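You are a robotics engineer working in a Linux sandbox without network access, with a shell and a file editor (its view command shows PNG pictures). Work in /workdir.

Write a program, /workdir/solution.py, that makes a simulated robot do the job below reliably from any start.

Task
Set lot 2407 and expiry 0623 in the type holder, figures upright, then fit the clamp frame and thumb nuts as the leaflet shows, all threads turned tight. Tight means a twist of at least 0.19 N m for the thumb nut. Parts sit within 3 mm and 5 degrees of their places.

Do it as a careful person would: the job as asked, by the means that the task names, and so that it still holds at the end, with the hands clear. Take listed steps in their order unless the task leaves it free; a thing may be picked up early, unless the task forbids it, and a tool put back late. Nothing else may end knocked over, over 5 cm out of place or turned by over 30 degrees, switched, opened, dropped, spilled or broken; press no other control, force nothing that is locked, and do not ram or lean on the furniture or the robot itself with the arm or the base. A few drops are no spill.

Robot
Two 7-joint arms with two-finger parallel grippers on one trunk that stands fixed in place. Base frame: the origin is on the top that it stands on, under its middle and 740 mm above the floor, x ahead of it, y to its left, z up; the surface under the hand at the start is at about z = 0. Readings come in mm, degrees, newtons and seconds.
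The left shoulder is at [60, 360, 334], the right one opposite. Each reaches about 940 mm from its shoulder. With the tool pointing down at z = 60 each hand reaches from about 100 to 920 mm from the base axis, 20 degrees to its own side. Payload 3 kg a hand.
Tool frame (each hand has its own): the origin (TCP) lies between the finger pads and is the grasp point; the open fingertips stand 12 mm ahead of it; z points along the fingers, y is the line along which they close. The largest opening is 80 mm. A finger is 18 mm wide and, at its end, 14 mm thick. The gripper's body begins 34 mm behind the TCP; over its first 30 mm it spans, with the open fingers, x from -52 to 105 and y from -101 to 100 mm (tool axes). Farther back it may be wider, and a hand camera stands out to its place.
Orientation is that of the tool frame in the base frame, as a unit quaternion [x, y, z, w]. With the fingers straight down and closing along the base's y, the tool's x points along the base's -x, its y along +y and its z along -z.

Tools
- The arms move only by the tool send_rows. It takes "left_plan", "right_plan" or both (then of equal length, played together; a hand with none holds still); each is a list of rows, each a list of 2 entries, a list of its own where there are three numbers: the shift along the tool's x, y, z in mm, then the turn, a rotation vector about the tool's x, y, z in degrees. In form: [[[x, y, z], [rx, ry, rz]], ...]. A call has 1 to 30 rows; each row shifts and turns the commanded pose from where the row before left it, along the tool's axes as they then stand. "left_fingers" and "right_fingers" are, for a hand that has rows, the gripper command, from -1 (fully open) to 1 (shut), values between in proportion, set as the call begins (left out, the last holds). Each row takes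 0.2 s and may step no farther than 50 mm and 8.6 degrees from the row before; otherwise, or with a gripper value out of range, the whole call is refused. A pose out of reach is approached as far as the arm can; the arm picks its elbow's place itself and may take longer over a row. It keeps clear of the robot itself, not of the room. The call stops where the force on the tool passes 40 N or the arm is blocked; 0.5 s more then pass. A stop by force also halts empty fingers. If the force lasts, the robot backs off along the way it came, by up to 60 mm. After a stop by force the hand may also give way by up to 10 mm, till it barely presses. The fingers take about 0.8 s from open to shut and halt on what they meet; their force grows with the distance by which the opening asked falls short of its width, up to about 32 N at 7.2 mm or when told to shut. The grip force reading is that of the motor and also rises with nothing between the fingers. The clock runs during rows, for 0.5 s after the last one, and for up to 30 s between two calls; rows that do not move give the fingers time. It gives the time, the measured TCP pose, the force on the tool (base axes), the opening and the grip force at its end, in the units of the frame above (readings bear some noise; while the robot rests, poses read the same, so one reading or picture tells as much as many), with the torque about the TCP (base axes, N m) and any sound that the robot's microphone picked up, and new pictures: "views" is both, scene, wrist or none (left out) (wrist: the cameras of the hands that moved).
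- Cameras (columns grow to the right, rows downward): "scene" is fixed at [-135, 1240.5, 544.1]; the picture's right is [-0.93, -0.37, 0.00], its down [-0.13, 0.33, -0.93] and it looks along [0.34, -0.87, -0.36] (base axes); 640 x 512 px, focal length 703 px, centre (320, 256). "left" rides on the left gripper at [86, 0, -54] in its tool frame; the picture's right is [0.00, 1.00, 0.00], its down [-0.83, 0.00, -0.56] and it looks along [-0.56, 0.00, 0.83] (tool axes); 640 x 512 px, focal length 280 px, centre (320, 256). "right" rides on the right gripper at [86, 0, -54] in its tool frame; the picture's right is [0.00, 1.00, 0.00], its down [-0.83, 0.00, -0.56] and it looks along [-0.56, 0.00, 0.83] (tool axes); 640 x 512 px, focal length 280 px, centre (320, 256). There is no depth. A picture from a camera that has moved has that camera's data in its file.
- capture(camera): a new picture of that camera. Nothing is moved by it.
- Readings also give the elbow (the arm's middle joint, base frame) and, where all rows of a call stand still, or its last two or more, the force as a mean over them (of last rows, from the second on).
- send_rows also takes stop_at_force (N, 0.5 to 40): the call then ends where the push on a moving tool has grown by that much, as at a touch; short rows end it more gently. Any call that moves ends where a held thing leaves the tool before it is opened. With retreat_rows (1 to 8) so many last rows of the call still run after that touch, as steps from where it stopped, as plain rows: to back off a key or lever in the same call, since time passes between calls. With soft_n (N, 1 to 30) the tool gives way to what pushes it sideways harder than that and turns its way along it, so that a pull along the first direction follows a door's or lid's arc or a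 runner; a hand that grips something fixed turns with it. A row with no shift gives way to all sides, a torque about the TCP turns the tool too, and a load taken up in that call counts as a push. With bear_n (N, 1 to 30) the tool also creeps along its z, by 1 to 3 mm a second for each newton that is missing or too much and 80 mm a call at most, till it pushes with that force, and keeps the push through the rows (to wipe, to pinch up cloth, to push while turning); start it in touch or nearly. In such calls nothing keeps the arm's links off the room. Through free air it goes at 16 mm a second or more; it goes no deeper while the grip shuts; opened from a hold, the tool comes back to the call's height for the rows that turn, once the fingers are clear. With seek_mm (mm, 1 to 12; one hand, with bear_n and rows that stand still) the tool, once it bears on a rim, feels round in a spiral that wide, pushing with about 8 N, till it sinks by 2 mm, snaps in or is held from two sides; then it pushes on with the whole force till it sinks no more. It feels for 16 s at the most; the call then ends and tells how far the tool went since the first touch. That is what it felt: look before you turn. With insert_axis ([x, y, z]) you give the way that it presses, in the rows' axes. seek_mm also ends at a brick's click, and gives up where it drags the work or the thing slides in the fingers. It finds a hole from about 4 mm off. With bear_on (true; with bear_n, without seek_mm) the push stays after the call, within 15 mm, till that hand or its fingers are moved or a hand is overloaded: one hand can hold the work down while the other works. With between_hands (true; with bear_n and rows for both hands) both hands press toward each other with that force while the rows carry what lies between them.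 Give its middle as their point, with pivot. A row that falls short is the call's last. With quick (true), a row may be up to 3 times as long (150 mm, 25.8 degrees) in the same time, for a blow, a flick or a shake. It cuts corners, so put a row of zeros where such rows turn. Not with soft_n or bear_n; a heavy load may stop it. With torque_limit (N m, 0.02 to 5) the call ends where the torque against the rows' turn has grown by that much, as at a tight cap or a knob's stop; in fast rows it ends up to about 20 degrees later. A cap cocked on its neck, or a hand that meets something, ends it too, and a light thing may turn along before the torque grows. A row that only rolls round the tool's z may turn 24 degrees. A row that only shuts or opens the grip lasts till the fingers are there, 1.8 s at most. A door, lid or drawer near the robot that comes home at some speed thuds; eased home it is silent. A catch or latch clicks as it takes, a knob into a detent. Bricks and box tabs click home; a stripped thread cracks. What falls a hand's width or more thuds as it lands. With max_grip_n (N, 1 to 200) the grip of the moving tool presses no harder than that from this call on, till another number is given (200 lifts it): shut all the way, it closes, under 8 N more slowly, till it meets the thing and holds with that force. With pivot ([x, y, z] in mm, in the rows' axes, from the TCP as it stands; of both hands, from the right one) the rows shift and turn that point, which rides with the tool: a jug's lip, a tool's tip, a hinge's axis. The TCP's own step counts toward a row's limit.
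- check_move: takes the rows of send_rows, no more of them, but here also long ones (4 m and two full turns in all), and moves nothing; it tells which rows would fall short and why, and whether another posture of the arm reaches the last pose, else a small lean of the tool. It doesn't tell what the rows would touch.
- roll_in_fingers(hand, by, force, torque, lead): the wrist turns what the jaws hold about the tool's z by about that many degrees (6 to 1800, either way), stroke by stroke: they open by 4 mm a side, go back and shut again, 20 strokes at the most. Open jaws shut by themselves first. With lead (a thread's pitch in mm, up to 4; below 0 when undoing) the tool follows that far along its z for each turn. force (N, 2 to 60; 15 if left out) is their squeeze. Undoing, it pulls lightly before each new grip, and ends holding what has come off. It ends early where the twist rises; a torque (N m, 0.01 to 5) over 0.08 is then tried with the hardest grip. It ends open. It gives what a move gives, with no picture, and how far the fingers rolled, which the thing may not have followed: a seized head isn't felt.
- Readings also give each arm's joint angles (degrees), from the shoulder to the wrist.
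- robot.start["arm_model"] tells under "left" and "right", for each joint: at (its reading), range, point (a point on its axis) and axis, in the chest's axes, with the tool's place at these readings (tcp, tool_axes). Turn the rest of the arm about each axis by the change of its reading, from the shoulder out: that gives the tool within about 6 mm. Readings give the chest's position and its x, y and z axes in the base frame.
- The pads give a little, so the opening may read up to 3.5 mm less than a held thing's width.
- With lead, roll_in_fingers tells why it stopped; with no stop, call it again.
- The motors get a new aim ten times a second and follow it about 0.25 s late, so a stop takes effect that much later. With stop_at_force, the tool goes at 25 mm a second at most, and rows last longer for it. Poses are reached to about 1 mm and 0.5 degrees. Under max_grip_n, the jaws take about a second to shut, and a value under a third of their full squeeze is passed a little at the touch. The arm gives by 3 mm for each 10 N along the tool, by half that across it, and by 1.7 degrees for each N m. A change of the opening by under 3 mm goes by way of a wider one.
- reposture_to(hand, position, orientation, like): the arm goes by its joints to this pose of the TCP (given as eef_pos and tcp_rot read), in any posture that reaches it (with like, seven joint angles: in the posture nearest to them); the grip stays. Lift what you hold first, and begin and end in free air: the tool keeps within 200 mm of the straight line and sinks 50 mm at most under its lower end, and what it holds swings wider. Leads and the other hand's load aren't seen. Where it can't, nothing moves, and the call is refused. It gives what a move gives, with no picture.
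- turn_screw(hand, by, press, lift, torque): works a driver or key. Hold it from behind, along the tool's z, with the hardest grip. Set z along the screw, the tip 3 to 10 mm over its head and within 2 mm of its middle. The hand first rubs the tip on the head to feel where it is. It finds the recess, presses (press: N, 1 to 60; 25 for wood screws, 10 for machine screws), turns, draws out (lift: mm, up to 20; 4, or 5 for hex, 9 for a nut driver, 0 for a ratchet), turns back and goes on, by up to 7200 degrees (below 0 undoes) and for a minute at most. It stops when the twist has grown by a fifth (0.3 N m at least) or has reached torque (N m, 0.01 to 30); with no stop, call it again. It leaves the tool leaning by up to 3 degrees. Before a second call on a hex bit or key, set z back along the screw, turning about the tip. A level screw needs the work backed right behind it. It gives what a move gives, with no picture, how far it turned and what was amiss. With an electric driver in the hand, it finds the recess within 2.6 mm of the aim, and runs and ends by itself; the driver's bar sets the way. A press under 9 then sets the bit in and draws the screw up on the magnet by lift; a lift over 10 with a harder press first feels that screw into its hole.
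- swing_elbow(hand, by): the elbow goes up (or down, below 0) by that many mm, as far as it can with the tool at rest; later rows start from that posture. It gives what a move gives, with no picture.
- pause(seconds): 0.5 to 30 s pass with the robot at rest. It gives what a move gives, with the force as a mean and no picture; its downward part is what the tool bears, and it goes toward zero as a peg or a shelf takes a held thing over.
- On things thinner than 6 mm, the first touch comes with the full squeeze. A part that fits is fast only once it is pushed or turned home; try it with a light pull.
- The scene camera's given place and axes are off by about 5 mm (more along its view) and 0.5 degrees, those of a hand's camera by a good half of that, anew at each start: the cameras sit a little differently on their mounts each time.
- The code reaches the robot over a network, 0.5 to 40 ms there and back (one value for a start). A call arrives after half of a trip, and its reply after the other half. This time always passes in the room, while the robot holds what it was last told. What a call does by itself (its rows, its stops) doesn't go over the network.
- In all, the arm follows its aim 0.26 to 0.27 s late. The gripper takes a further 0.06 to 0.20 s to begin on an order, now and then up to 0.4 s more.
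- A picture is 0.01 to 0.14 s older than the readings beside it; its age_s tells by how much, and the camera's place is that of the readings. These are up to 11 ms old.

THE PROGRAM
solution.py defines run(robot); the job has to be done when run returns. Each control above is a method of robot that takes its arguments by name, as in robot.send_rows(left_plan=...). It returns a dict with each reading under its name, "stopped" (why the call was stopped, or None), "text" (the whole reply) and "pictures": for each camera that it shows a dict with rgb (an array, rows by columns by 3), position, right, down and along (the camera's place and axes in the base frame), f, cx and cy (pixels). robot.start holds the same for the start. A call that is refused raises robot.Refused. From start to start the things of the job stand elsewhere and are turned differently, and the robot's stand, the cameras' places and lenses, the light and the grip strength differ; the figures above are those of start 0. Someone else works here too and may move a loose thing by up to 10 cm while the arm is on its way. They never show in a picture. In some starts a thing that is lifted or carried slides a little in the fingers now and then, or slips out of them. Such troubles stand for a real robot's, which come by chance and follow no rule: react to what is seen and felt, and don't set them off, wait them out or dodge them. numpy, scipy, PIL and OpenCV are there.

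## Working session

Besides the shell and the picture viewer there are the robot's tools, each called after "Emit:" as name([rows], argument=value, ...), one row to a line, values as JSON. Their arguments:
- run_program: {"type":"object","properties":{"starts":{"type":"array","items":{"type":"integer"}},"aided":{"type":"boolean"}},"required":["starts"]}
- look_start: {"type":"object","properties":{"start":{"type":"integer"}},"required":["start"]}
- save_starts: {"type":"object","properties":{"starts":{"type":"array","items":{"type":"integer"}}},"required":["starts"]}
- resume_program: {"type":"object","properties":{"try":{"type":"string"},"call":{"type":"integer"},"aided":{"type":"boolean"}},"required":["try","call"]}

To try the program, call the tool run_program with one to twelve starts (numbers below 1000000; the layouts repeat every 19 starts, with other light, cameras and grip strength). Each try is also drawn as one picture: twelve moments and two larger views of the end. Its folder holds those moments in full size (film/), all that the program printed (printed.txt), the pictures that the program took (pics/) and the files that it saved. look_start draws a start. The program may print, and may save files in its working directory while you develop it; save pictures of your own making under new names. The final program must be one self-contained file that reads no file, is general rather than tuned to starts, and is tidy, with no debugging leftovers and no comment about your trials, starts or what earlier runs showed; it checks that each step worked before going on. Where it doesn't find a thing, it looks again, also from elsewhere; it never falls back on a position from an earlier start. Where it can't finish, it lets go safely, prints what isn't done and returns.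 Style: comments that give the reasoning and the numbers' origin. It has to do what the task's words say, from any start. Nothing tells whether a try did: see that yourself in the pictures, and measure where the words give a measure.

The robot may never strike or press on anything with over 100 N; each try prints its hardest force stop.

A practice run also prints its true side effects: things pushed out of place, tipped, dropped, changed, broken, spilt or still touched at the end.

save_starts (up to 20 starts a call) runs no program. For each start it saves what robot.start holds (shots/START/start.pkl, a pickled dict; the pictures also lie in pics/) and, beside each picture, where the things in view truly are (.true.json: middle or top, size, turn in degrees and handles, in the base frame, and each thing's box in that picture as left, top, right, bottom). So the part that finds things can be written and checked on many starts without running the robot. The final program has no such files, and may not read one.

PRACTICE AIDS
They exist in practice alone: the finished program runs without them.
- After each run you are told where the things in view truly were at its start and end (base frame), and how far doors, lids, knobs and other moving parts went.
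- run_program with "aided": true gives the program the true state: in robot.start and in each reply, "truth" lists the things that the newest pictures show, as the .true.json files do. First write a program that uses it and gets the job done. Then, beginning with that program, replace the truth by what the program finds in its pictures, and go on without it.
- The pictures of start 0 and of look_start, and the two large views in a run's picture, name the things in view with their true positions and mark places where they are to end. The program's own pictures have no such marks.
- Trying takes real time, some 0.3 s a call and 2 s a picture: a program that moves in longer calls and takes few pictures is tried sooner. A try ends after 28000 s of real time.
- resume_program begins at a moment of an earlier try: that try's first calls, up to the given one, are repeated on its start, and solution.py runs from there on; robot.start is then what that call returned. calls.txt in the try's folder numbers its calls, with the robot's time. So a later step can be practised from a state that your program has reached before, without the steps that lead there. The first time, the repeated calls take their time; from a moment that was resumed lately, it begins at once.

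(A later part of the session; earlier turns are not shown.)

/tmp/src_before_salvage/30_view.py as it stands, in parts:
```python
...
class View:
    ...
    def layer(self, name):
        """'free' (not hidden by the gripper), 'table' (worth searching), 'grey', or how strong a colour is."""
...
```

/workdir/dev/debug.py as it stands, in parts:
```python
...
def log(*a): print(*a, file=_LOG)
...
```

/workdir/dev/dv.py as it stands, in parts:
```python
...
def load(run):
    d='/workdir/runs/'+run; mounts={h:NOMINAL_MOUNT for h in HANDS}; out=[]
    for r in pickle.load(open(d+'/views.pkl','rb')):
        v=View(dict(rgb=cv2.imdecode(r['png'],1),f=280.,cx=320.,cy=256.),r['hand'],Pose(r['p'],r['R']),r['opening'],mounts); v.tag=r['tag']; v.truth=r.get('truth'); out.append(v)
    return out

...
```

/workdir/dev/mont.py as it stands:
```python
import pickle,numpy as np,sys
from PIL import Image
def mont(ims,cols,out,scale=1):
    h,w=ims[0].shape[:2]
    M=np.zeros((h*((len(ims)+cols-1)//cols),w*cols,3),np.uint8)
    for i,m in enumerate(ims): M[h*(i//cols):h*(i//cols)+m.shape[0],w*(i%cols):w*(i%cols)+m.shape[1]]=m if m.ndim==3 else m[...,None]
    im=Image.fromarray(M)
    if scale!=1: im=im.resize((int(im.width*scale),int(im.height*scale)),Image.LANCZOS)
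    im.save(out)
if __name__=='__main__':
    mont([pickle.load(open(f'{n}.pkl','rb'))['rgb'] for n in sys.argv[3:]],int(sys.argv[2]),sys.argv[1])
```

```bash
cd /workdir && cat src/90_steps.py; cat dev/debug.py dev/full.py dev/drv.py dev/resume.py dev/ed.py /tmp/t1.py /tmp/v1.py
```

```text
# ---------------------------------------------------------------------------
# The steps of the leaflet.
# ---------------------------------------------------------------------------

TRIES = 20  # for any one step; standing a part up or looking for it counts as a try
AWKWARD = 6.5  # the cost of a plan that leaves the hand next to no room; an easy one costs under 1

LONG_STROKE, SHORT_STROKE = 120, 48  # degrees that the wrist turns a nut in one grip
# Twists in N m. A nut runs down with under 0.05. The pads slip on its knurl at 0.3 to 0.4.
SEATING_TWIST, FINAL_TWIST, PROOF_TWIST = 0.15, 0.4, 0.24


class Job(Worker):
    def __init__(self, robot):
        super().__init__(robot)
        self.steps = {'withdrawing the hands': self.withdraw, 'finding the type holder': self.survey,
                      'laying the parts out': self.lay_out}
        self.steps.update({self.type_step(slot): partial(self.set_type, slot) for slot in range(len(CODE))})
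        self.steps.update({'proofreading the code': self.proofread, 'the clamp frame': self.fit_frame,
                           'the thumb nut at the LOT end': partial(self.fit_nut, STUDS_Y[0]),
                           'the thumb nut at the EXP end': partial(self.fit_nut, STUDS_Y[1])})
        self.done = set()
        self.types = {}  # by pocket
        self.first_views = []

    @staticmethod
    def type_step(slot):
        return f'figure {CODE[slot]} in pocket {slot + 1}'

    def undone(self):
        return [name for name in self.steps if name not in self.done]

    def work(self):
        """Always takes the first step that is not done. A step returns True once it has checked its result."""
        tries = dict.fromkeys(self.steps, TRIES)
        while self.undone() and tries[self.undone()[0]]:
            name = self.undone()[0]
            tries[name] -= 1
            log('==', name)
            try:
                if self.held:  # looking and taking would open the fingers
                    self.get_clear()
                elif self.steps[name]():
                    self.done.add(name)
            except Trouble as trouble:
                print(f'{name}: {trouble}')
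                log('TROUBLE', trouble)
                self.recover()

    def finish(self):
        """Leaves the hands empty and clear."""
        for _ in range(3):
            try:
                self.get_clear()
                if self.hand:
                    self.rig.travel(self.hand, PARKED, parking=True)
                return
            except Trouble as trouble:
                print(f'parking: {trouble}')

    def withdraw(self):
        self.rig.withdraw()
        return True

    def survey(self):
        scene, views = self.scene, self.first_views
        views += self.overview()
        if not scene.find_leaflet(views) and self.searches < 2:
            return False
        for view in views:
            scene.prepare(view)
        if not scene.find_holder(views):
            return False
        self.calibrate(views)
        scene.furnish()
        scene.find_board(views)
        scene.find_spares(views)
        scene.update(views)
        while not scene.is_complete() and self.searches < 3:  # a part not seen is a part in the way
            self.search()
        del scene.fixed['unknown']
        log('PARTS', scene.holder.p, scene.holder.yaw, *[f'\n  {p.kind} {p.figure} {p.middle} {p.pose.R[:, 2]}' for p in scene.parts])
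        return True

    def calibrate(self, earlier):
        """Fits each camera's mount, and the holder's pose, to the pockets seen from three sides.

        The mounts are millimetres off the data sheet, and a type has 0.45 mm of play in its pocket.
        """
        scene, views, poses = self.scene, {}, []
        for hand in sorted(HANDS, key=lambda hand: hand != self.hand):
            views[hand] = [view for view in earlier if view.hand == hand]
            for y, yaw, lean in ((50, 0, 20), (0, -90 * SIDE[hand], 0), (-50, 180, 10)):
                views[hand] += map(scene.prepare, self.look(scene.holder((0, y, BLOCK_TOP)), 150, facing(yaw, lean), (hand,)))
            pose, self.rig.mounts[hand], quality = calibrate_camera(views[hand], scene.holder)
            log('calibrated', hand, pose.p, round(pose.yaw, 2), round(quality, 2))
            poses.append(pose)
            # A true calibration has nine tenths of the edge points in place, and both hands agree to 0.4 mm.
            if quality < 0.75 or norm(pose.p - poses[0].p) > 1.2:
                raise Trouble(f'the {hand} camera could not be calibrated')
        scene.holder = flat_pose(*(poses[0].p + poses[1].p)[:2] / 2, 0, heading(poses[0].R[:, 0] + poses[1].R[:, 0]))

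    def lay_out(self):
        """Brings out the parts that the hand could not get at once the holder is full."""
        scene = self.scene
        scene.fixed['full holder'] = FULL_HOLDER.at(scene.holder)
        cornered = [part for part in scene.loose() if scene.fixed['holder'].distance(part.middle).min() < 100
                    and not self.pick_options(part, grips(part.kind, [part.pose], 'moving'), enough=1) and part.outings < 3]
        del scene.fixed['full holder']
        for part in cornered[:1]:
            log('cornered', part.kind, part.middle)
            part.outings += 1
            self.move(part, self.plan_moving(part, None) or self.plan_salvaging(part))
        return not cornered

    def fetch(self, parts, berth):
        """Picks up one of the parts, for the one of the berth's goal poses that is returned.

        Where something else has to be done first, that is done and None is returned.
        """
        scene = self.scene
        in_the_way = [part for part in scene.loose() if scene.on_block(part)]
        if not parts:
            self.search()
            return None
        if np.isinf(berth.least_cost):
            self.rig.shunned.clear()
            raise Trouble('neither hand reaches the place')
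        plans = [(plan, part) for part in parts if in_the_way in ([], [part])
                 for plan in [self.plan_fitting(part, berth)] if plan]
        log('fit plans', *[f'{plan[0]:.1f} {plan[1]} {part.middle.round()} lean {angle_between(plan[2].tool.R[:, 2], -Z):.0f}' for plan, part in plans])
        if plans:
            plan, part = min(plans, key=lambda p: p[0][0] + norm(p[1].middle - berth.goals[0].p) / 400)
            if plan[0] > AWKWARD and not part.outings and self.move(part, self.plan_moving(part, berth), plan[0] - 3):
                return None
            self.pick(part, *plan[1:5])
            return plan[5]
        if in_the_way:
            self.bring_out(in_the_way, None)
        else:
            self.bring_out(sorted(parts, key=lambda part: not part.upright), berth)
        return None

    def seat(self, goal, depth, slack, stroke=0):
        """Brings the held part over its place and presses it the last `depth` mm, less `slack`, into it."""
        rig, hand, kind = self.rig, self.hand, self.held.kind
        for _ in range(2):
            # Beside the block the part is seen against the table, not against the types already set.
            self.carry(goal, self.scene.holder.R @ vec(30, 0, 0), stroke)
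            if not self.inspect() or not self.grip_is_true():
                raise Trouble(f'the {kind} has shifted in the fingers')
            tool = goal @ self.inside.inverse()
            rig.line(hand, tool.shifted((depth + 22) * Z), 8)
            if rig.feel(hand, tool.shifted((depth + 3) * Z), 19, 6):
                self.scene_of_work = goal.p
                raise Trouble(f'something is in the way of the {kind}')
            push = {'bear_n': 8, 'insert_axis': (-tool.R[2]).tolist()}  # straight down, in the tool's axes
            rig.send(hand, [STILL] * 10, **push)
            for radius in (2.5, 4.5):
                if not self.is_down(goal, slack) and self.grip_is_true():
                    rig.send(hand, [STILL] * 6, seek_mm=radius, **push)
            self.check_grip()
            if self.is_down(goal, slack):
                return
            rig.rise(hand, CARRY_HEIGHT)
        raise Trouble(f'the {kind} does not go into its place')

    def is_in_place(self, part, goal):
        """Whether a picture shows a part in its place: one from where the hand is, or else from another side."""
        self.scene_of_work = part.middle
        if self.scene.sits_at(part, goal, [self.photograph()]):
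            return True
        return any(self.scene.sits_at(part, goal, [self.scene.prepare(view)])
                   for yaw in (0, 180) for view in self.look(part.middle, 140, facing(yaw, 10)))

    def fit(self, goal, depth, slack):
        """Puts the held type or frame into its place."""
        part = self.held
        self.seat(goal, depth, slack)
        self.release(goal)
        part.placed = self.is_in_place(part, goal)
        if not part.placed:
            raise Trouble(f'the {part.kind} is not seen in its place')

    def set_type(self, slot):
        scene, figure, pocket = self.scene, CODE[slot], self.scene.pocket(slot)
        types = [part for part in scene.loose('type') if part.figure == figure]
        unread = [part for part in scene.loose('type') if part.figure is None]
        either_way = Berth(self.rig, 'type', [pocket, pocket @ HALF_TURN])
        if unread and not types:
            for part in [part for part in unread if part.upright][:1]:
                self.review(part.middle)
                if part.figure or part not in scene.parts:
                    return False
            self.bring_out(unread, either_way)
            return False
        # A nought is the same either way up.
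        goal = self.fetch(types, either_way if figure == '0' else Berth(self.rig, 'type', [pocket]))
        if not goal:
            return False
        self.types[slot] = self.held
        self.fit(goal, BLOCK_TOP - POCKET_FLOOR, 3)
        return True

    def proofread(self):
        """Reads the whole code again before the frame locks it in."""
        scene = self.scene
        self.scene_of_work = scene.holder.p
        views = [scene.prepare(view) for y in (45, -45) for view in self.look(scene.holder((0, y, 48)), 140, facing(0, 25))]
        if not views:
            raise Trouble('the holder cannot be looked at')
        for slot, part in self.types.items():
            pocket = scene.pocket(slot)
            part.placed = (scene.sits_at(part, part.pose, views) and scene.read(part, views) and part.figure == CODE[slot]
                           and (part.figure == '0' or part.pose.R[:, 0] @ pocket.R[:, 0] > 0))
            if not part.placed:
                self.done.discard(self.type_step(slot))
        if not all(part.placed for part in self.types.values()):
            raise Trouble('the code does not read as it should')
        return True

    def fit_frame(self):
        seat = self.scene.holder.shifted(BLOCK_TOP * Z)
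        goal = self.fetch(self.scene.loose('frame'), Berth(self.rig, 'frame', [seat, seat @ HALF_TURN]))
        if not goal:
            return False
        self.fit(goal, STUD_TOP - BLOCK_TOP, 2)
        return True

    def fit_nut(self, y):
        seat = self.scene.nut_seat(y)
        berth = Berth(self.rig, 'nut', [rolled(seat, yaw) for yaw in range(0, 360, 30)], LONG_STROKE)
        if berth.least_cost > AWKWARD:  # close to an arm's foot the hand has little room to turn
            berth = Berth(self.rig, 'nut', berth.goals, SHORT_STROKE)
        nut = self.scene.nut_on(y)
        if nut:
            self.take_again(nut, berth)
        else:
            goal = self.fetch(self.scene.loose('nut'), berth)
            if not goal:
                return False
            # The stud's tip goes 1.5 mm into the nut before the thread takes.
            nut, thread = self.held, STUD_TOP - seat.p[2]
            self.seat(goal, thread, thread - 0.5, berth.stroke)
            nut.pose, nut.placed = goal, True
        if not self.screw_down(nut.pose, berth.stroke):
            # If it comes off at a light pull, the thread has not taken, and it is put on afresh.
            nut.placed = self.rig.feel(self.hand, self.rig.aims[self.hand].shifted(10 * Z), 10, 4)
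            raise Trouble('the nut does not come tight')
        self.release(nut.pose)
        if not self.is_in_place(nut, nut.pose):
            raise Trouble('the nut is not seen down on the frame')
        return True

    def take_again(self, nut, berth):
        """Grips a nut that is already on its stud. The pads are long enough for any height on the thread."""
        for _, hand, grip, nut.pose in berth.ways:
            for option in self.pick_options(nut, [grip], hands=(hand,)):
                return self.take(nut, *option[1:])
        self.rig.shunned.clear()
        self.missed.clear()
        raise Trouble('neither hand reaches the nut')

    def turn_nut(self, pivot, degrees, step, twist):
        """Grips, and turns clockwise about a vertical line. Returns (angle turned, whether the twist stopped it)."""
        rig, hand = self.rig, self.hand
        start = rig.aims[hand]
        rows = rig.rows_through(start, screwed(start, pivot, range(step, degrees + 1, step)))
        stopped = rig.send(hand, [STILL] + rows, 0, torque_limit=twist)
        log('   turn', round(wrap(start.yaw - rig.pose(hand).yaw)), rig.pose(hand).p, rig.reading[f'{hand}_ft_force'], rig.reading[f'{hand}_wrist_torque'], rig.opening(hand))
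        self.check_grip()
        return wrap(start.yaw - rig.pose(hand).yaw), bool(stopped) and 'torque' in stopped

    def turn_back(self, home, pivot):
        """Opens by 4.5 mm a side and goes back for the next stroke."""
        rig, hand = self.rig, self.hand
        back = wrap(home.yaw - rig.aims[hand].yaw)
        way = screwed(home, pivot, np.linspace(back, 0, 2 + int(abs(back) / 8)))
        stopped = rig.send(hand, [STILL] + rig.rows_through(rig.aims[hand], way), self.grip.width + 9)
        if stopped:
            raise Trouble(stopped)

    def screw_down(self, goal, span):
        """Runs the held nut down its stud and tightens it, stroke by stroke. Returns whether it came tight."""
        rig, hand = self.rig, self.hand
        start, turned = rig.aims[hand], 0.0
        pivot, home = (start @ self.inside).p, goal @ self.grip.tool

        def stroke(degrees, step, twist):
            nonlocal pivot, turned
            if turned:
                pivot = goal.p
                self.turn_back(home.shifted(max(start.p[2] - home.p[2] - PITCH * turned / 360, 0) * Z), pivot)
            angle, firm = self.turn_nut(pivot, degrees, step, twist)
            turned += max(angle, 10)
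            return firm

        # Six turns bring it down on the frame; nine leave room for a late start of the thread.
        while turned < 9 * 360:
            if stroke(span, 8, SEATING_TWIST):
                for _ in range(2):
                    stroke(SHORT_STROKE, 6, FINAL_TWIST)
                if stroke(SHORT_STROKE, 4, PROOF_TWIST):
                    log('   tight after', turned)
                    return True
        return False


def run(robot):
    job = Job(robot)
    try:
        job.work()
    finally:
        job.finish()
    print('Not done: ' + '; '.join(job.undone()) if job.undone() else 'The code is set, the frame is on and both nuts are tight.')


# ---- dev only ----
import pickle, time, sys, traceback
np.set_printoptions(suppress=True, precision=2, linewidth=200)
_LOG = open('log.txt', 'w', buffering=1); _N = [0]; _VIEWS = []
def log(*a): print(*a, file=_LOG)
def instrument(job, verbose=False):
    rig = job.rig; call = rig.call; photo = rig.photograph
    def logged(control, arm, **a):
        try: r = call(control, arm, **a)
        except Trouble as e: log('REFUSED', control, rig.joints(a.get('hand', rig.active)).round(), np.round(a.get('like', 0)), str(e)[:150]); raise
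        _N[0] += 1
        if r or any(k in a for k in ('seek_mm', 'by')):
            h = arm; extra = {k: v for k, v in a.items() if 'plan' not in k}
            text = ' '.join(l for l in rig.reading['text'].split('\n') if not l.startswith(('left', 'right', 'chest', 't:', 'truth')))
            text = text.replace('the commanded pose is now the measured one', 'C=M')
            log(f"#{_N[0]} t{rig.reading['t']}", control, extra, 'p', rig.pose(h).p, 'F', np.array(rig.reading[f'{h}_ft_force']), 'T', np.array(rig.reading[f'{h}_wrist_torque']), 'gap', rig.opening(h), '|', text[:420])
        return r
    def photograph(hand):
        v = photo(hand)
        _VIEWS.append(dict(tag=str(_N[0]), png=cv2.imencode('.png', v.rgb)[1], hand=hand, p=v.tool.p, R=v.tool.R, opening=v.opening, truth=rig.reading.get('truth')))
        log(f'#{_N[0]} photo {len(_VIEWS) - 1} {hand} t{rig.reading["t"]}')
        return v
    rig.call, rig.photograph = logged, photograph
def dump(job, name):
    sc = job.scene; P = lambda p: p and (p.p, p.R)
    pickle.dump(dict(n=_N[0], t=job.rig.reading['t'], done=set(job.done), searches=job.searches, types={k: sc.parts.index(p) for k, p in job.types.items() if p in sc.parts}, mounts={h: P(m) for h, m in job.rig.mounts.items()}, active=job.rig.active, holder=P(sc.holder), board=P(sc.board),
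                     fixed={k: (b.c, b.R, b.h) for k, b in sc.fixed.items()}, parts=[(p.kind, P(p.pose), p.figure, p.placed) for p in sc.parts]), open(f'state_{name}.pkl', 'wb'))
    log(f'#{_N[0]} STATE {name} t{job.rig.reading["t"]}')
def restore(job, path):
    d = pickle.load(open(path, 'rb')); sc = job.scene; P = lambda p: p and Pose(*p)
    job.rig.mounts.update({h: P(m) for h, m in d['mounts'].items()}); job.rig.active = d['active']; sc.holder, sc.board = P(d['holder']), P(d['board'])
    sc.fixed = {k: Boxes(*b) for k, b in d['fixed'].items()}; _N[0] = d['n']
    for kind, pose, figure, placed in d['parts']: sc.parts.append(Part(kind, P(pose), figure)); sc.parts[-1].placed = placed
    job.done = d.get('done', set()); job.searches = d.get('searches', 0); job.types = {k: sc.parts[i] for k, i in d.get('types', {}).items()}
def finish(job):
    pickle.dump(_VIEWS, open('views.pkl', 'wb')); log('cpu', time.process_time())
def run(robot):
    job = Job(robot); instrument(job)
    recover, survey, count = job.recover, job.steps['finding the type holder'], [0]
    def logged_recover():
        count[0] += 1; dump(job, f'before{count[0]}'); recover()
        log('LOOSE', *[f'{p.kind} {p.figure} {p.middle.round()} {p.pose.R[:, 2].round(1)};' for p in job.scene.loose()])
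        pickle.dump(_VIEWS, open('views.pkl', 'wb'))
    def logged_survey():
        r = survey(); dump(job, 'survey'); return r
    job.recover = logged_recover; job.steps['finding the type holder'] = logged_survey
    def dumping(name, tag):
        step, seen = job.steps[name], []
        def wrapped():
            if not seen: seen.append(1); dump(job, tag)
            return step()
        job.steps[name] = wrapped
    for name, tag in ((job.type_step(4), 'half'), ('the clamp frame', 'frame'), ('the thumb nut at the LOT end', 'nut1'), ('the thumb nut at the EXP end', 'nut2')): dumping(name, tag)
    try:
        job.work(); job.finish()
    except Exception: log(traceback.format_exc()); print('EXCEPTION')
    log('UNDONE', job.undone()); print('undone', job.undone())
    finish(job)
from dv import *
def drops(*runs):
    for run in runs:
        V=load(run)
        for k in range(99):
            f=f'/workdir/runs/{run}/drop{k}.pkl'
            if not os.path.exists(f): break
            d=pickle.load(open(f,'rb')); job=real_job(run,f'drop{k}'); V[0].mounts.update(job.rig.mounts)
            if d['truth']:
                d.update(name=f'{run}/{k}',job=job,views=[job.scene.prepare(v) for v in V[d['first']:d['last']]],centre=np.array(d['truth']['centre'],float))
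                yield d
                for v in d['views']: v.layers={}
"""resume.py RUN TAG name : builds dev/<name>.py for a resume from that state and prints the call number"""
import sys,pickle,os
run,tag,name=sys.argv[1:4]
d=pickle.load(open(f'/workdir/runs/{run}/state_{tag}.pkl','rb'))
calls=[l.split() for l in open(f'/workdir/runs/{run}/calls.txt')]
n=[int(c[0]) for c in calls if abs(float(c[1])-d['t'])<0.051]
os.system(f'cd /workdir && ./build.sh {name}')
open('/workdir/solution.py','a').write(f"\nSTATE = '/workdir/runs/{run}/state_{tag}.pkl'\n"+'\n'.join(sys.argv[4:])+'\n')
print(run,'call',n)
def edit(path,*pairs):
    path=path if path.startswith('/') else '/workdir/src/'+path
    s=open(path).read()
    for a,b in pairs:
        if isinstance(a,tuple):
            i=s.index(a[0]); s=s[:i]+b+(s[s.index(a[1],i):] if a[1] else '')
        else:
            assert s.count(a)==1,(s.count(a),a)
            s=s.replace(a,b)
    open(path,'w').write(s)
import sys; sys.path.insert(0,'/workdir/dev')
from drv import *
import time
for d in drops(*sys.argv[1:]):
    sc=d['job'].scene; t=time.time(); c=d['centre']; kind=d['kind']
    for p in sc.loose(kind):
        if norm(p.middle-c)<8: sc.parts.remove(p)
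    before=list(sc.parts); sc.update(d['views']); new=[p for p in sc.parts if p not in before]
    out=[]
    for p in new:
        q=sc.refine(p.kind,[v for v in d['views'] if v.shows(p.middle)] or d['views'],p.pose,ON_ITS_LEVEL,p)[0]
        out.append(f"{p.kind}{p.figure or ''} off {norm(p.pose({'nut':9*Z,'type':14*Z,'frame':4*Z}[p.kind])-c):.1f} tilt {angle_between(p.pose.R[:,2],Z):.0f} q{q:.2f}")
    print(d['name'],kind,sc.holder.inverse()(c).round(),'tilt',d['truth']['tilt'],'seen',sum(bool(v.shows(c)) for v in d['views']),'->',out,f'lost {sum(p not in sc.parts for p in before)} {time.time()-t:.1f}s',flush=True)
import sys; sys.path.insert(0,'/workdir/dev')
from drv import *
ims=[]
for d in drops(*sys.argv[3:]):
    vs=[v for v in d['views'] if v.shows(d['centre'])][:2]
    for v in (vs+d['views'])[:2]:
        im=crop(v,d['centre'],int(sys.argv[1]),int(sys.argv[2])); cv2.putText(im,f"{d['name'].split('/')[1]} t{d['truth']['tilt']} z{d['centre'][2]:.0f}",(3,14),0,.45,(255,0,0),1); ims.append(im)
mont(ims,max(2,1300//ims[0].shape[0]//2*2),'/tmp/m.png')
```

```bash
cd /workdir && cat dev/drops.py dev/dv.py && python /tmp/v1.py 30 3 032_start64 && python /tmp/t1.py 032_start64
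```

```text
SEED = 0
def run(robot):
    job = Job(robot); instrument(job); restore(job, STATE); rig, sc = job.rig, job.scene
    rng = np.random.default_rng(SEED); count = [0]
    NAMES = {'type': 'figure', 'nut': 'thumb nut', 'frame': 'clamp frame'}
    def record(kind, place, how):
        first = len(_VIEWS); dump(job, f'drop{count[0]}')
        views = job.look(place, 230, lambda yaw, lean, sight: abs(lean - 25) / 12)
        views += job.look(place, 200, lambda yaw, lean, sight: abs(angle_between(sight, views[0].camera.R[:, 2]) - 35) / 8 + abs(lean - 10) / 20)
        def found():
            T = [t for v in _VIEWS[first:] for t in v['truth'] if NAMES[kind] in t['name']]
            T = [t for t in T if all(norm(p.middle - t['centre']) > 8 for p in sc.parts if p.kind == kind)]
            return min(T, key=lambda t: norm(place - t['centre']), default=None)
        if not found(): job.overview()
        t = found()
        log('DROP', count[0], kind, how, first, len(_VIEWS), t and (sc.holder.inverse()(np.array(t['centre'], float)).round(), t['yaw'], t['tilt']))
        pickle.dump(dict(kind=kind, how=how, first=first, last=len(_VIEWS), truth=t, place=place), open(f'drop{count[0]}.pkl', 'wb')); count[0] += 1
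        if t:
            R = rot(2, t['yaw'] + 90) @ rot(1, 90 * (kind == 'frame' and 50 < t['tilt'] < 130))
            part = Part(kind, Pose(np.array(t['centre']) - R @ MIDDLES[kind], R)); sc.parts.append(part)
            return part
    def blind(part):
        G = rough_grips(part)
        for g in G: g.width = max(g.width, 31); g.give = g.width - 4
        for k in range(2):
            options = job.pick_options(part, G)
            if not options: return False
            _, hand, grip, opening, q = options[0]
            try:
                rig.travel(hand, q); rig.set_fingers(hand, opening); job.close_on(part, grip, opening); rig.rise(hand, CARRY_HEIGHT); job.check_grip(); return True
            except Trouble as e:
                log('blind failed', e); job.held = rig.load = None; rig.set_fingers(hand, 50); rig.rise(hand, CARRY_HEIGHT)
                if part not in sc.parts: sc.parts.append(part)
        return False
    def drop(goal, how):
        kind, hand = job.held.kind, job.hand
        if how in ('beside', 'over'):
            job.carry(goal, sc.holder.R @ vec(30, 0, 0) * (how == 'beside'))
            if how == 'over': rig.line(hand, rig.aims[hand].shifted(vec(*rng.normal(0, 1.5, 2), -rng.uniform(0, 15)) + (kind == 'frame') * rng.uniform(6, 20) * rng.choice((-1, 1)) * X), 8)
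        else:
            for _ in range(50):
                xy = {'near': lambda: (rng.uniform(-50, 60), rng.uniform(-150, 150)), 'far': lambda: (rng.uniform(60, 190), rng.uniform(-300, 330))}[how]()
                tool = Pose(sc.holder((*xy, rng.uniform(95, 160))), down(rng.uniform(-180, 180), rng.uniform(-25, 25)))
                e = rig.posture_for(hand, [tool], rig.joints(hand))
                if e and e[0] < 4 and rig.outline(40).gap(tool.p[None], tool.R[None], sc.room())[0] > 20: break
            rig.travel(hand, e[1])
        place = rig.pose(hand).p * (1, 1, 0)
        rig.set_fingers(hand, 70); job.held = rig.load = None; rig.rise(hand, CARRY_HEIGHT + 30)
        return record(kind, place, how)
    def series(parts, berth, first, hows):
        goal = None
        for _ in range(4):
            try: goal = goal or job.fetch([p for p in parts if p in sc.parts], berth)
            except Trouble as e: log('TROUBLE', e); job.recover()
        if not goal: return
        part = drop(goal, first)
        for how in hows:
            if not part or not blind(part): return
            part = drop(goal, how if part.kind != 'frame' or abs(job.grip.centre[1]) < 30 else 'far')
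    try:
        if 'half' in STATE:
            for k, part in enumerate([p for p in sc.loose('type') if p.figure]):
                series([part], Berth(rig, 'type', [sc.pocket(4 + k % 2), sc.pocket(4 + k % 2) @ HALF_TURN]), ('beside', 'over')[k % 2], ('near', 'over', 'far'))
        elif 'frame' in STATE:
            seat = sc.holder.shifted(BLOCK_TOP * Z)
            series(sc.loose('frame'), Berth(rig, 'frame', [seat, seat @ HALF_TURN]), 'beside', ('near', 'beside', 'over', 'far', 'near', 'beside', 'far', 'over', 'near', 'beside', 'far', 'near'))
        else:
            for k, part in enumerate(sc.loose('nut')):
                seat = sc.nut_seat(STUDS_Y[k % 2])
                series([part], Berth(rig, 'nut', [rolled(seat, a) for a in range(0, 360, 30)]), ('beside', 'over')[k % 2], ('near', 'far', 'beside', 'near', 'over', 'far', 'near', 'far'))
    except Exception: log(traceback.format_exc()); print('EXCEPTION')
    finish(job)
import pickle,glob,sys,os
for _f in sorted(glob.glob('/workdir/src/*.py')): exec(compile(open(_f).read(),_f,'exec'))
from mont import mont
np.set_printoptions(suppress=True,precision=2,linewidth=200)
def load(run):
    d='/workdir/runs/'+run; mounts={h:NOMINAL_MOUNT for h in HANDS}; out=[]
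    for r in pickle.load(open(d+'/views.pkl','rb')):
        v=View(dict(rgb=cv2.imdecode(r['png'],1),f=280.,cx=320.,cy=256.),r['hand'],Pose(r['p'],r['R']),r['opening'],mounts); v.tag=r['tag']; v.truth=r.get('truth'); out.append(v)
    return out

RUNS=['009_start0']+[f'010_start{i}' for i in (3,5,10,11,13,16,17)]
def truth(V,tags=('survey',)):
    T={}
    for v in V:
        if v.tag in tags:
            for t in v.truth: T[(t['name'],round(t['centre'][0]/8),round(t['centre'][1]/8))]=t
    return list(T.values())
def crop(v,c,half=40,zoom=4,draw=(),img=None):
    px=v.project(c).round(); im=v.rgb if img is None else np.clip(np.repeat(img[...,None],3,2),0,255).astype(np.uint8)
    M=np.array([[zoom,0,-zoom*(px[0]-half)],[0,zoom,-zoom*(px[1]-half)]],float)
    out=cv2.warpAffine(np.ascontiguousarray(im),M,(2*half*zoom,)*2,flags=cv2.INTER_CUBIC)
    for pts,col in draw:
        for q in (v.project(pts)@M[:,:2].T+M[:,2]).reshape(-1,2): cv2.circle(out,tuple(int(round(k)) for k in np.clip(q,-1e4,1e4)),1,col,-1)
    return out
def log(*a): pass
def calibrated(run):
    """views of a full run, with mounts refitted from its first views"""
    V=load(run); f=f'/tmp/cal2_{run}.pkl'
    import re
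    text=open(f'/workdir/runs/{run}/log.txt').read()
    m=re.search(r'PARTS \[(.*?)\] (\S+)',text); H=flat_pose(*map(float,m[1].split()),float(m[2]))
    n=len(re.findall(r' photo ',text[:m.start()]))
    if not os.path.exists(f):
        d={}
        for hand in HANDS:
            _,mm,q=fit_edges([v for v in V[:n] if v.hand==hand],'grey',lambda v,p:POCKET_EDGES,H,leeway((10,10,0),(0,0,3)),(7,5,3,1.5,1,1),0.02,hand); d[hand]=(mm.p,mm.R)
        pickle.dump(d,open(f,'wb'))
    for h,m in pickle.load(open(f,'rb')).items(): V[0].mounts[h]=Pose(*m)
    return V,H,n
def wire(boxes,n=12):
    c=boxes.corners().reshape(-1,8,3); t=np.linspace(0,1,n)[:,None]
    return np.concatenate([b[i]+t*(b[i^k]-b[i]) for b in c for i in range(8) for k in (1,2,4) if i<i^k])
class FakeRobot:
    def __init__(s):
        s.start={}
        for h in HANDS:
            p,R,_=forward(h,PARKED); s.start.update({f'{h}_eef_pos':p,f'{h}_tcp_rot':Rotation.from_matrix(R).as_quat(),f'{h}_joint angles':PARKED,f'{h}_finger_gap':80})
def fake_job(i):
    """a Job whose scene holds layout i's true fixed things"""
    import layouts
    job=Job(FakeRobot()); sc=job.scene; del sc.fixed['unknown']; T=layouts.things(i)
    for t in T:
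        P=flat_pose(*t['centre'][:2],0,t['yaw']+90)
        if t['name']=='type board': sc.board=P; sc.fixed['board']=BOARD.at(P); sc.holder=P@Pose((-105,-275,0)); sc.fixed['holder']=HOLDER.at(sc.holder)
        if t['name']=='code leaflet': sc.fixed['leaflet']=LEAFLET.at(P@Pose((-68,0,0)))
        if t['name']=='blue clamp frame': sc.parts.append(Part('frame',P.shifted(14*Z)))
        if 'figure' in t['name'] and t['tilt']<5: sc.parts.append(Part('type',P.shifted((t['centre'][2]-14)*Z)))
        if t['name']=='thumb nut': sc.parts.append(Part('nut',P))
    return job,T
def real_job(run,name='survey'):
    job=Job(FakeRobot()); d=pickle.load(open(f'/workdir/runs/{run}/state_{name}.pkl','rb')); sc=job.scene; P=lambda p: p and Pose(*p)
    job.rig.mounts.update({h:P(m) for h,m in d['mounts'].items()}); sc.holder,sc.board=P(d['holder']),P(d['board'])
    sc.fixed={k:Boxes(*b) for k,b in d['fixed'].items()}; sc.fixed['bases']=ARM_BASES; sc.furnish()
    for kind,pose,figure,placed in d['parts']: sc.parts.append(Part(kind,P(pose),figure)); sc.parts[-1].placed=placed
    return job
032_start64/0 nut [180. -89.  13.] tilt 90 seen 0 -> [] lost 0 1.0s
032_start64/1 nut [  74. -102.   11.] tilt 50 seen 2 -> [] lost 0 1.0s
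032_start64/2 nut [136. 104.  13.] tilt 90 seen 2 -> [] lost 0 0.8s
032_start64/3 nut [ 58. 118.  11.] tilt 50 seen 2 -> [] lost 0 0.7s
032_start64/4 nut [ 206. -158.    9.] tilt 180 seen 0 -> [] lost 0 0.7s
032_start64/5 nut [ -6. 114.  54.] tilt 153 seen 2 -> [] lost 0 0.7s
032_start64/6 nut [  95. -184.   13.] tilt 90 seen 0 -> [] lost 0 0.7s
032_start64/7 nut [211.  68.  11.] tilt 51 seen 0 -> [] lost 0 0.7s
032_start64/8 nut [197. -10.   9.] tilt 180 seen 2 -> [] lost 0 0.7s
032_start64/9 nut [   0. -118.   55.] tilt 0 seen 2 -> [] lost 1 0.8s
032_start64/10 nut [239. 145.  11.] tilt 40 seen 0 -> [] lost 1 0.7s
032_start64/11 nut [ 67. 132.   9.] tilt 180 seen 2 -> [] lost 1 0.7s
032_start64/12 nut [  63. -117.   13.] tilt 90 seen 2 -> [] lost 1 0.7s
032_start64/13 nut [-251.  -54.   13.] tilt 90 seen 0 -> [] lost 0 0.7s
```

View /tmp/m.png

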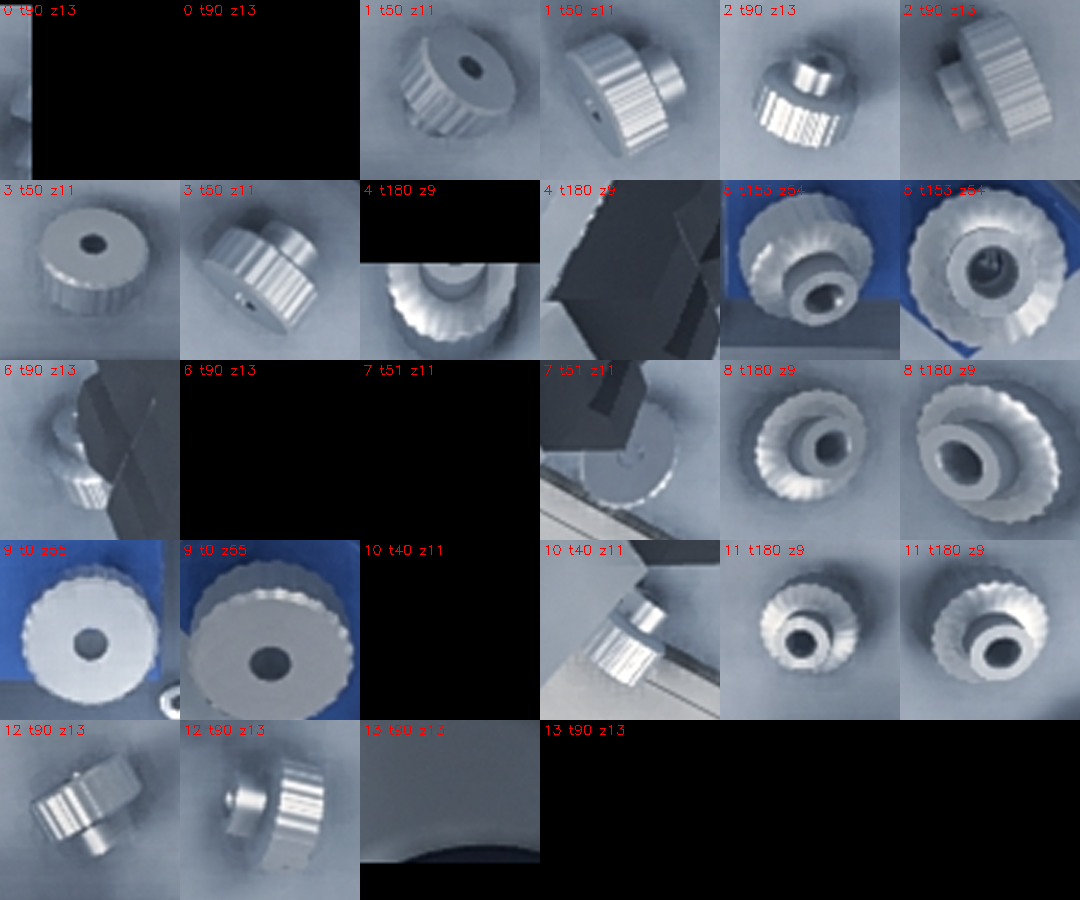

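```bash
cd /workdir && cp -r src /tmp/src_before_nuts && ls runs | tr '\n' ' ' && cat > /tmp/e1.py <<'EOF'
import sys; sys.path.insert(0,'/workdir/dev')
from drv import *
import glob
for run in sorted(os.listdir('runs')):
    if run[:3] in ('026','031','030','025','024') and os.path.exists(f'runs/{run}/views.pkl'):
        V=load(run); out=[]
        for v in (V[0],V[5]):
            dy,dx=np.gradient(np.log(v.layer('grey')+0.1)); s=np.hypot(dx,dy)[v.layer('free')>0]
            out.append(np.percentile(s,(30,50,70)).round(4))
        print(run,len(V),*[(1000*o).round(1) for o in out])
EOF
python /tmp/e1.py
```

```text
002_start1 003_start1 004_start1 005_start1 006_start1 007_start0 008_start0 009_start0 010_start10 010_start11 010_start13 010_start16 010_start17 010_start3 010_start5 010_start6 011_start1 012_start1 013_start1 014_start1 015_start1 016_start1 017_start1 018_start0 018_start1 018_start13 018_start2 019_start0 019_start1 019_start13 019_start2 020_start1 021_start1 022_start22 022_start25 022_start29 022_start30 022_start31 022_start34 022_start36 022_start37 023_start38 023_start44 023_start48 023_start49 023_start50 023_start51 023_start53 023_start55 024_start44 025_start57 025_start58 025_start59 025_start60 025_start63 025_start69 026_start57 026_start59 026_start61 026_start62 026_start63 026_start69 027_start63 028_start62 029_start57 029_start63 030_start63 030_start69 031_start64 031_start65 031_start66 031_start70 031_start71 031_start73 031_start75 032_start64 033_start64 034_start64 035_start64 025_start57 83 [2.  3.4 7.6] [2.2 3.4 5.7]
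025_start58 52 [2.1 3.2 5.8] [ 2.5  4.2 10.5]
025_start59 77 [1.8 2.8 4.7] [2.2 3.7 9.6]
025_start60 68 [1.8 2.8 4.8] [2.3 3.8 9. ]
025_start63 109 [1.7 2.6 4.2] [ 2.2  4.  10.5]
025_start69 113 [1.8 2.8 5.3] [2.1 3.5 8.1]
026_start57 67 [2.1 3.4 7.6] [2.2 3.4 5.7]
026_start59 55 [1.8 2.8 4.7] [2.2 3.7 9.5]
026_start61 52 [1.9 3.1 6. ] [ 2.3  4.1 11.1]
026_start62 53 [1.7 2.7 5.3] [2.3 4.  9.9]
026_start63 227 [1.7 2.6 4.2] [ 2.2  3.9 10.4]
026_start69 61 [1.8 2.8 5.4] [2.1 3.5 8.2]
030_start63 53 [1.7 2.6 4.2] [ 2.2  4.  10.4]
030_start69 151 [1.8 2.8 5.3] [2.1 3.5 8.3]
031_start64 55 [1.8 2.8 5. ] [2.1 3.6 8.1]
031_start65 57 [2.1 3.5 7.4] [ 2.5  4.2 10. ]
031_start66 52 [1.7 2.7 4.9] [ 2.4  4.3 11.2]
031_start70 75 [2.1 3.2 5.7] [2.4 4.1 9.3]
031_start71 93 [2.  3.2 5.9] [ 2.9  5.  11.4]
031_start73 55 [1.8 2.9 5.2] [ 2.6  4.5 11.9]
031_start75 67 [1.9 2.9 5.1] [ 2.6  4.9 12.6]
```

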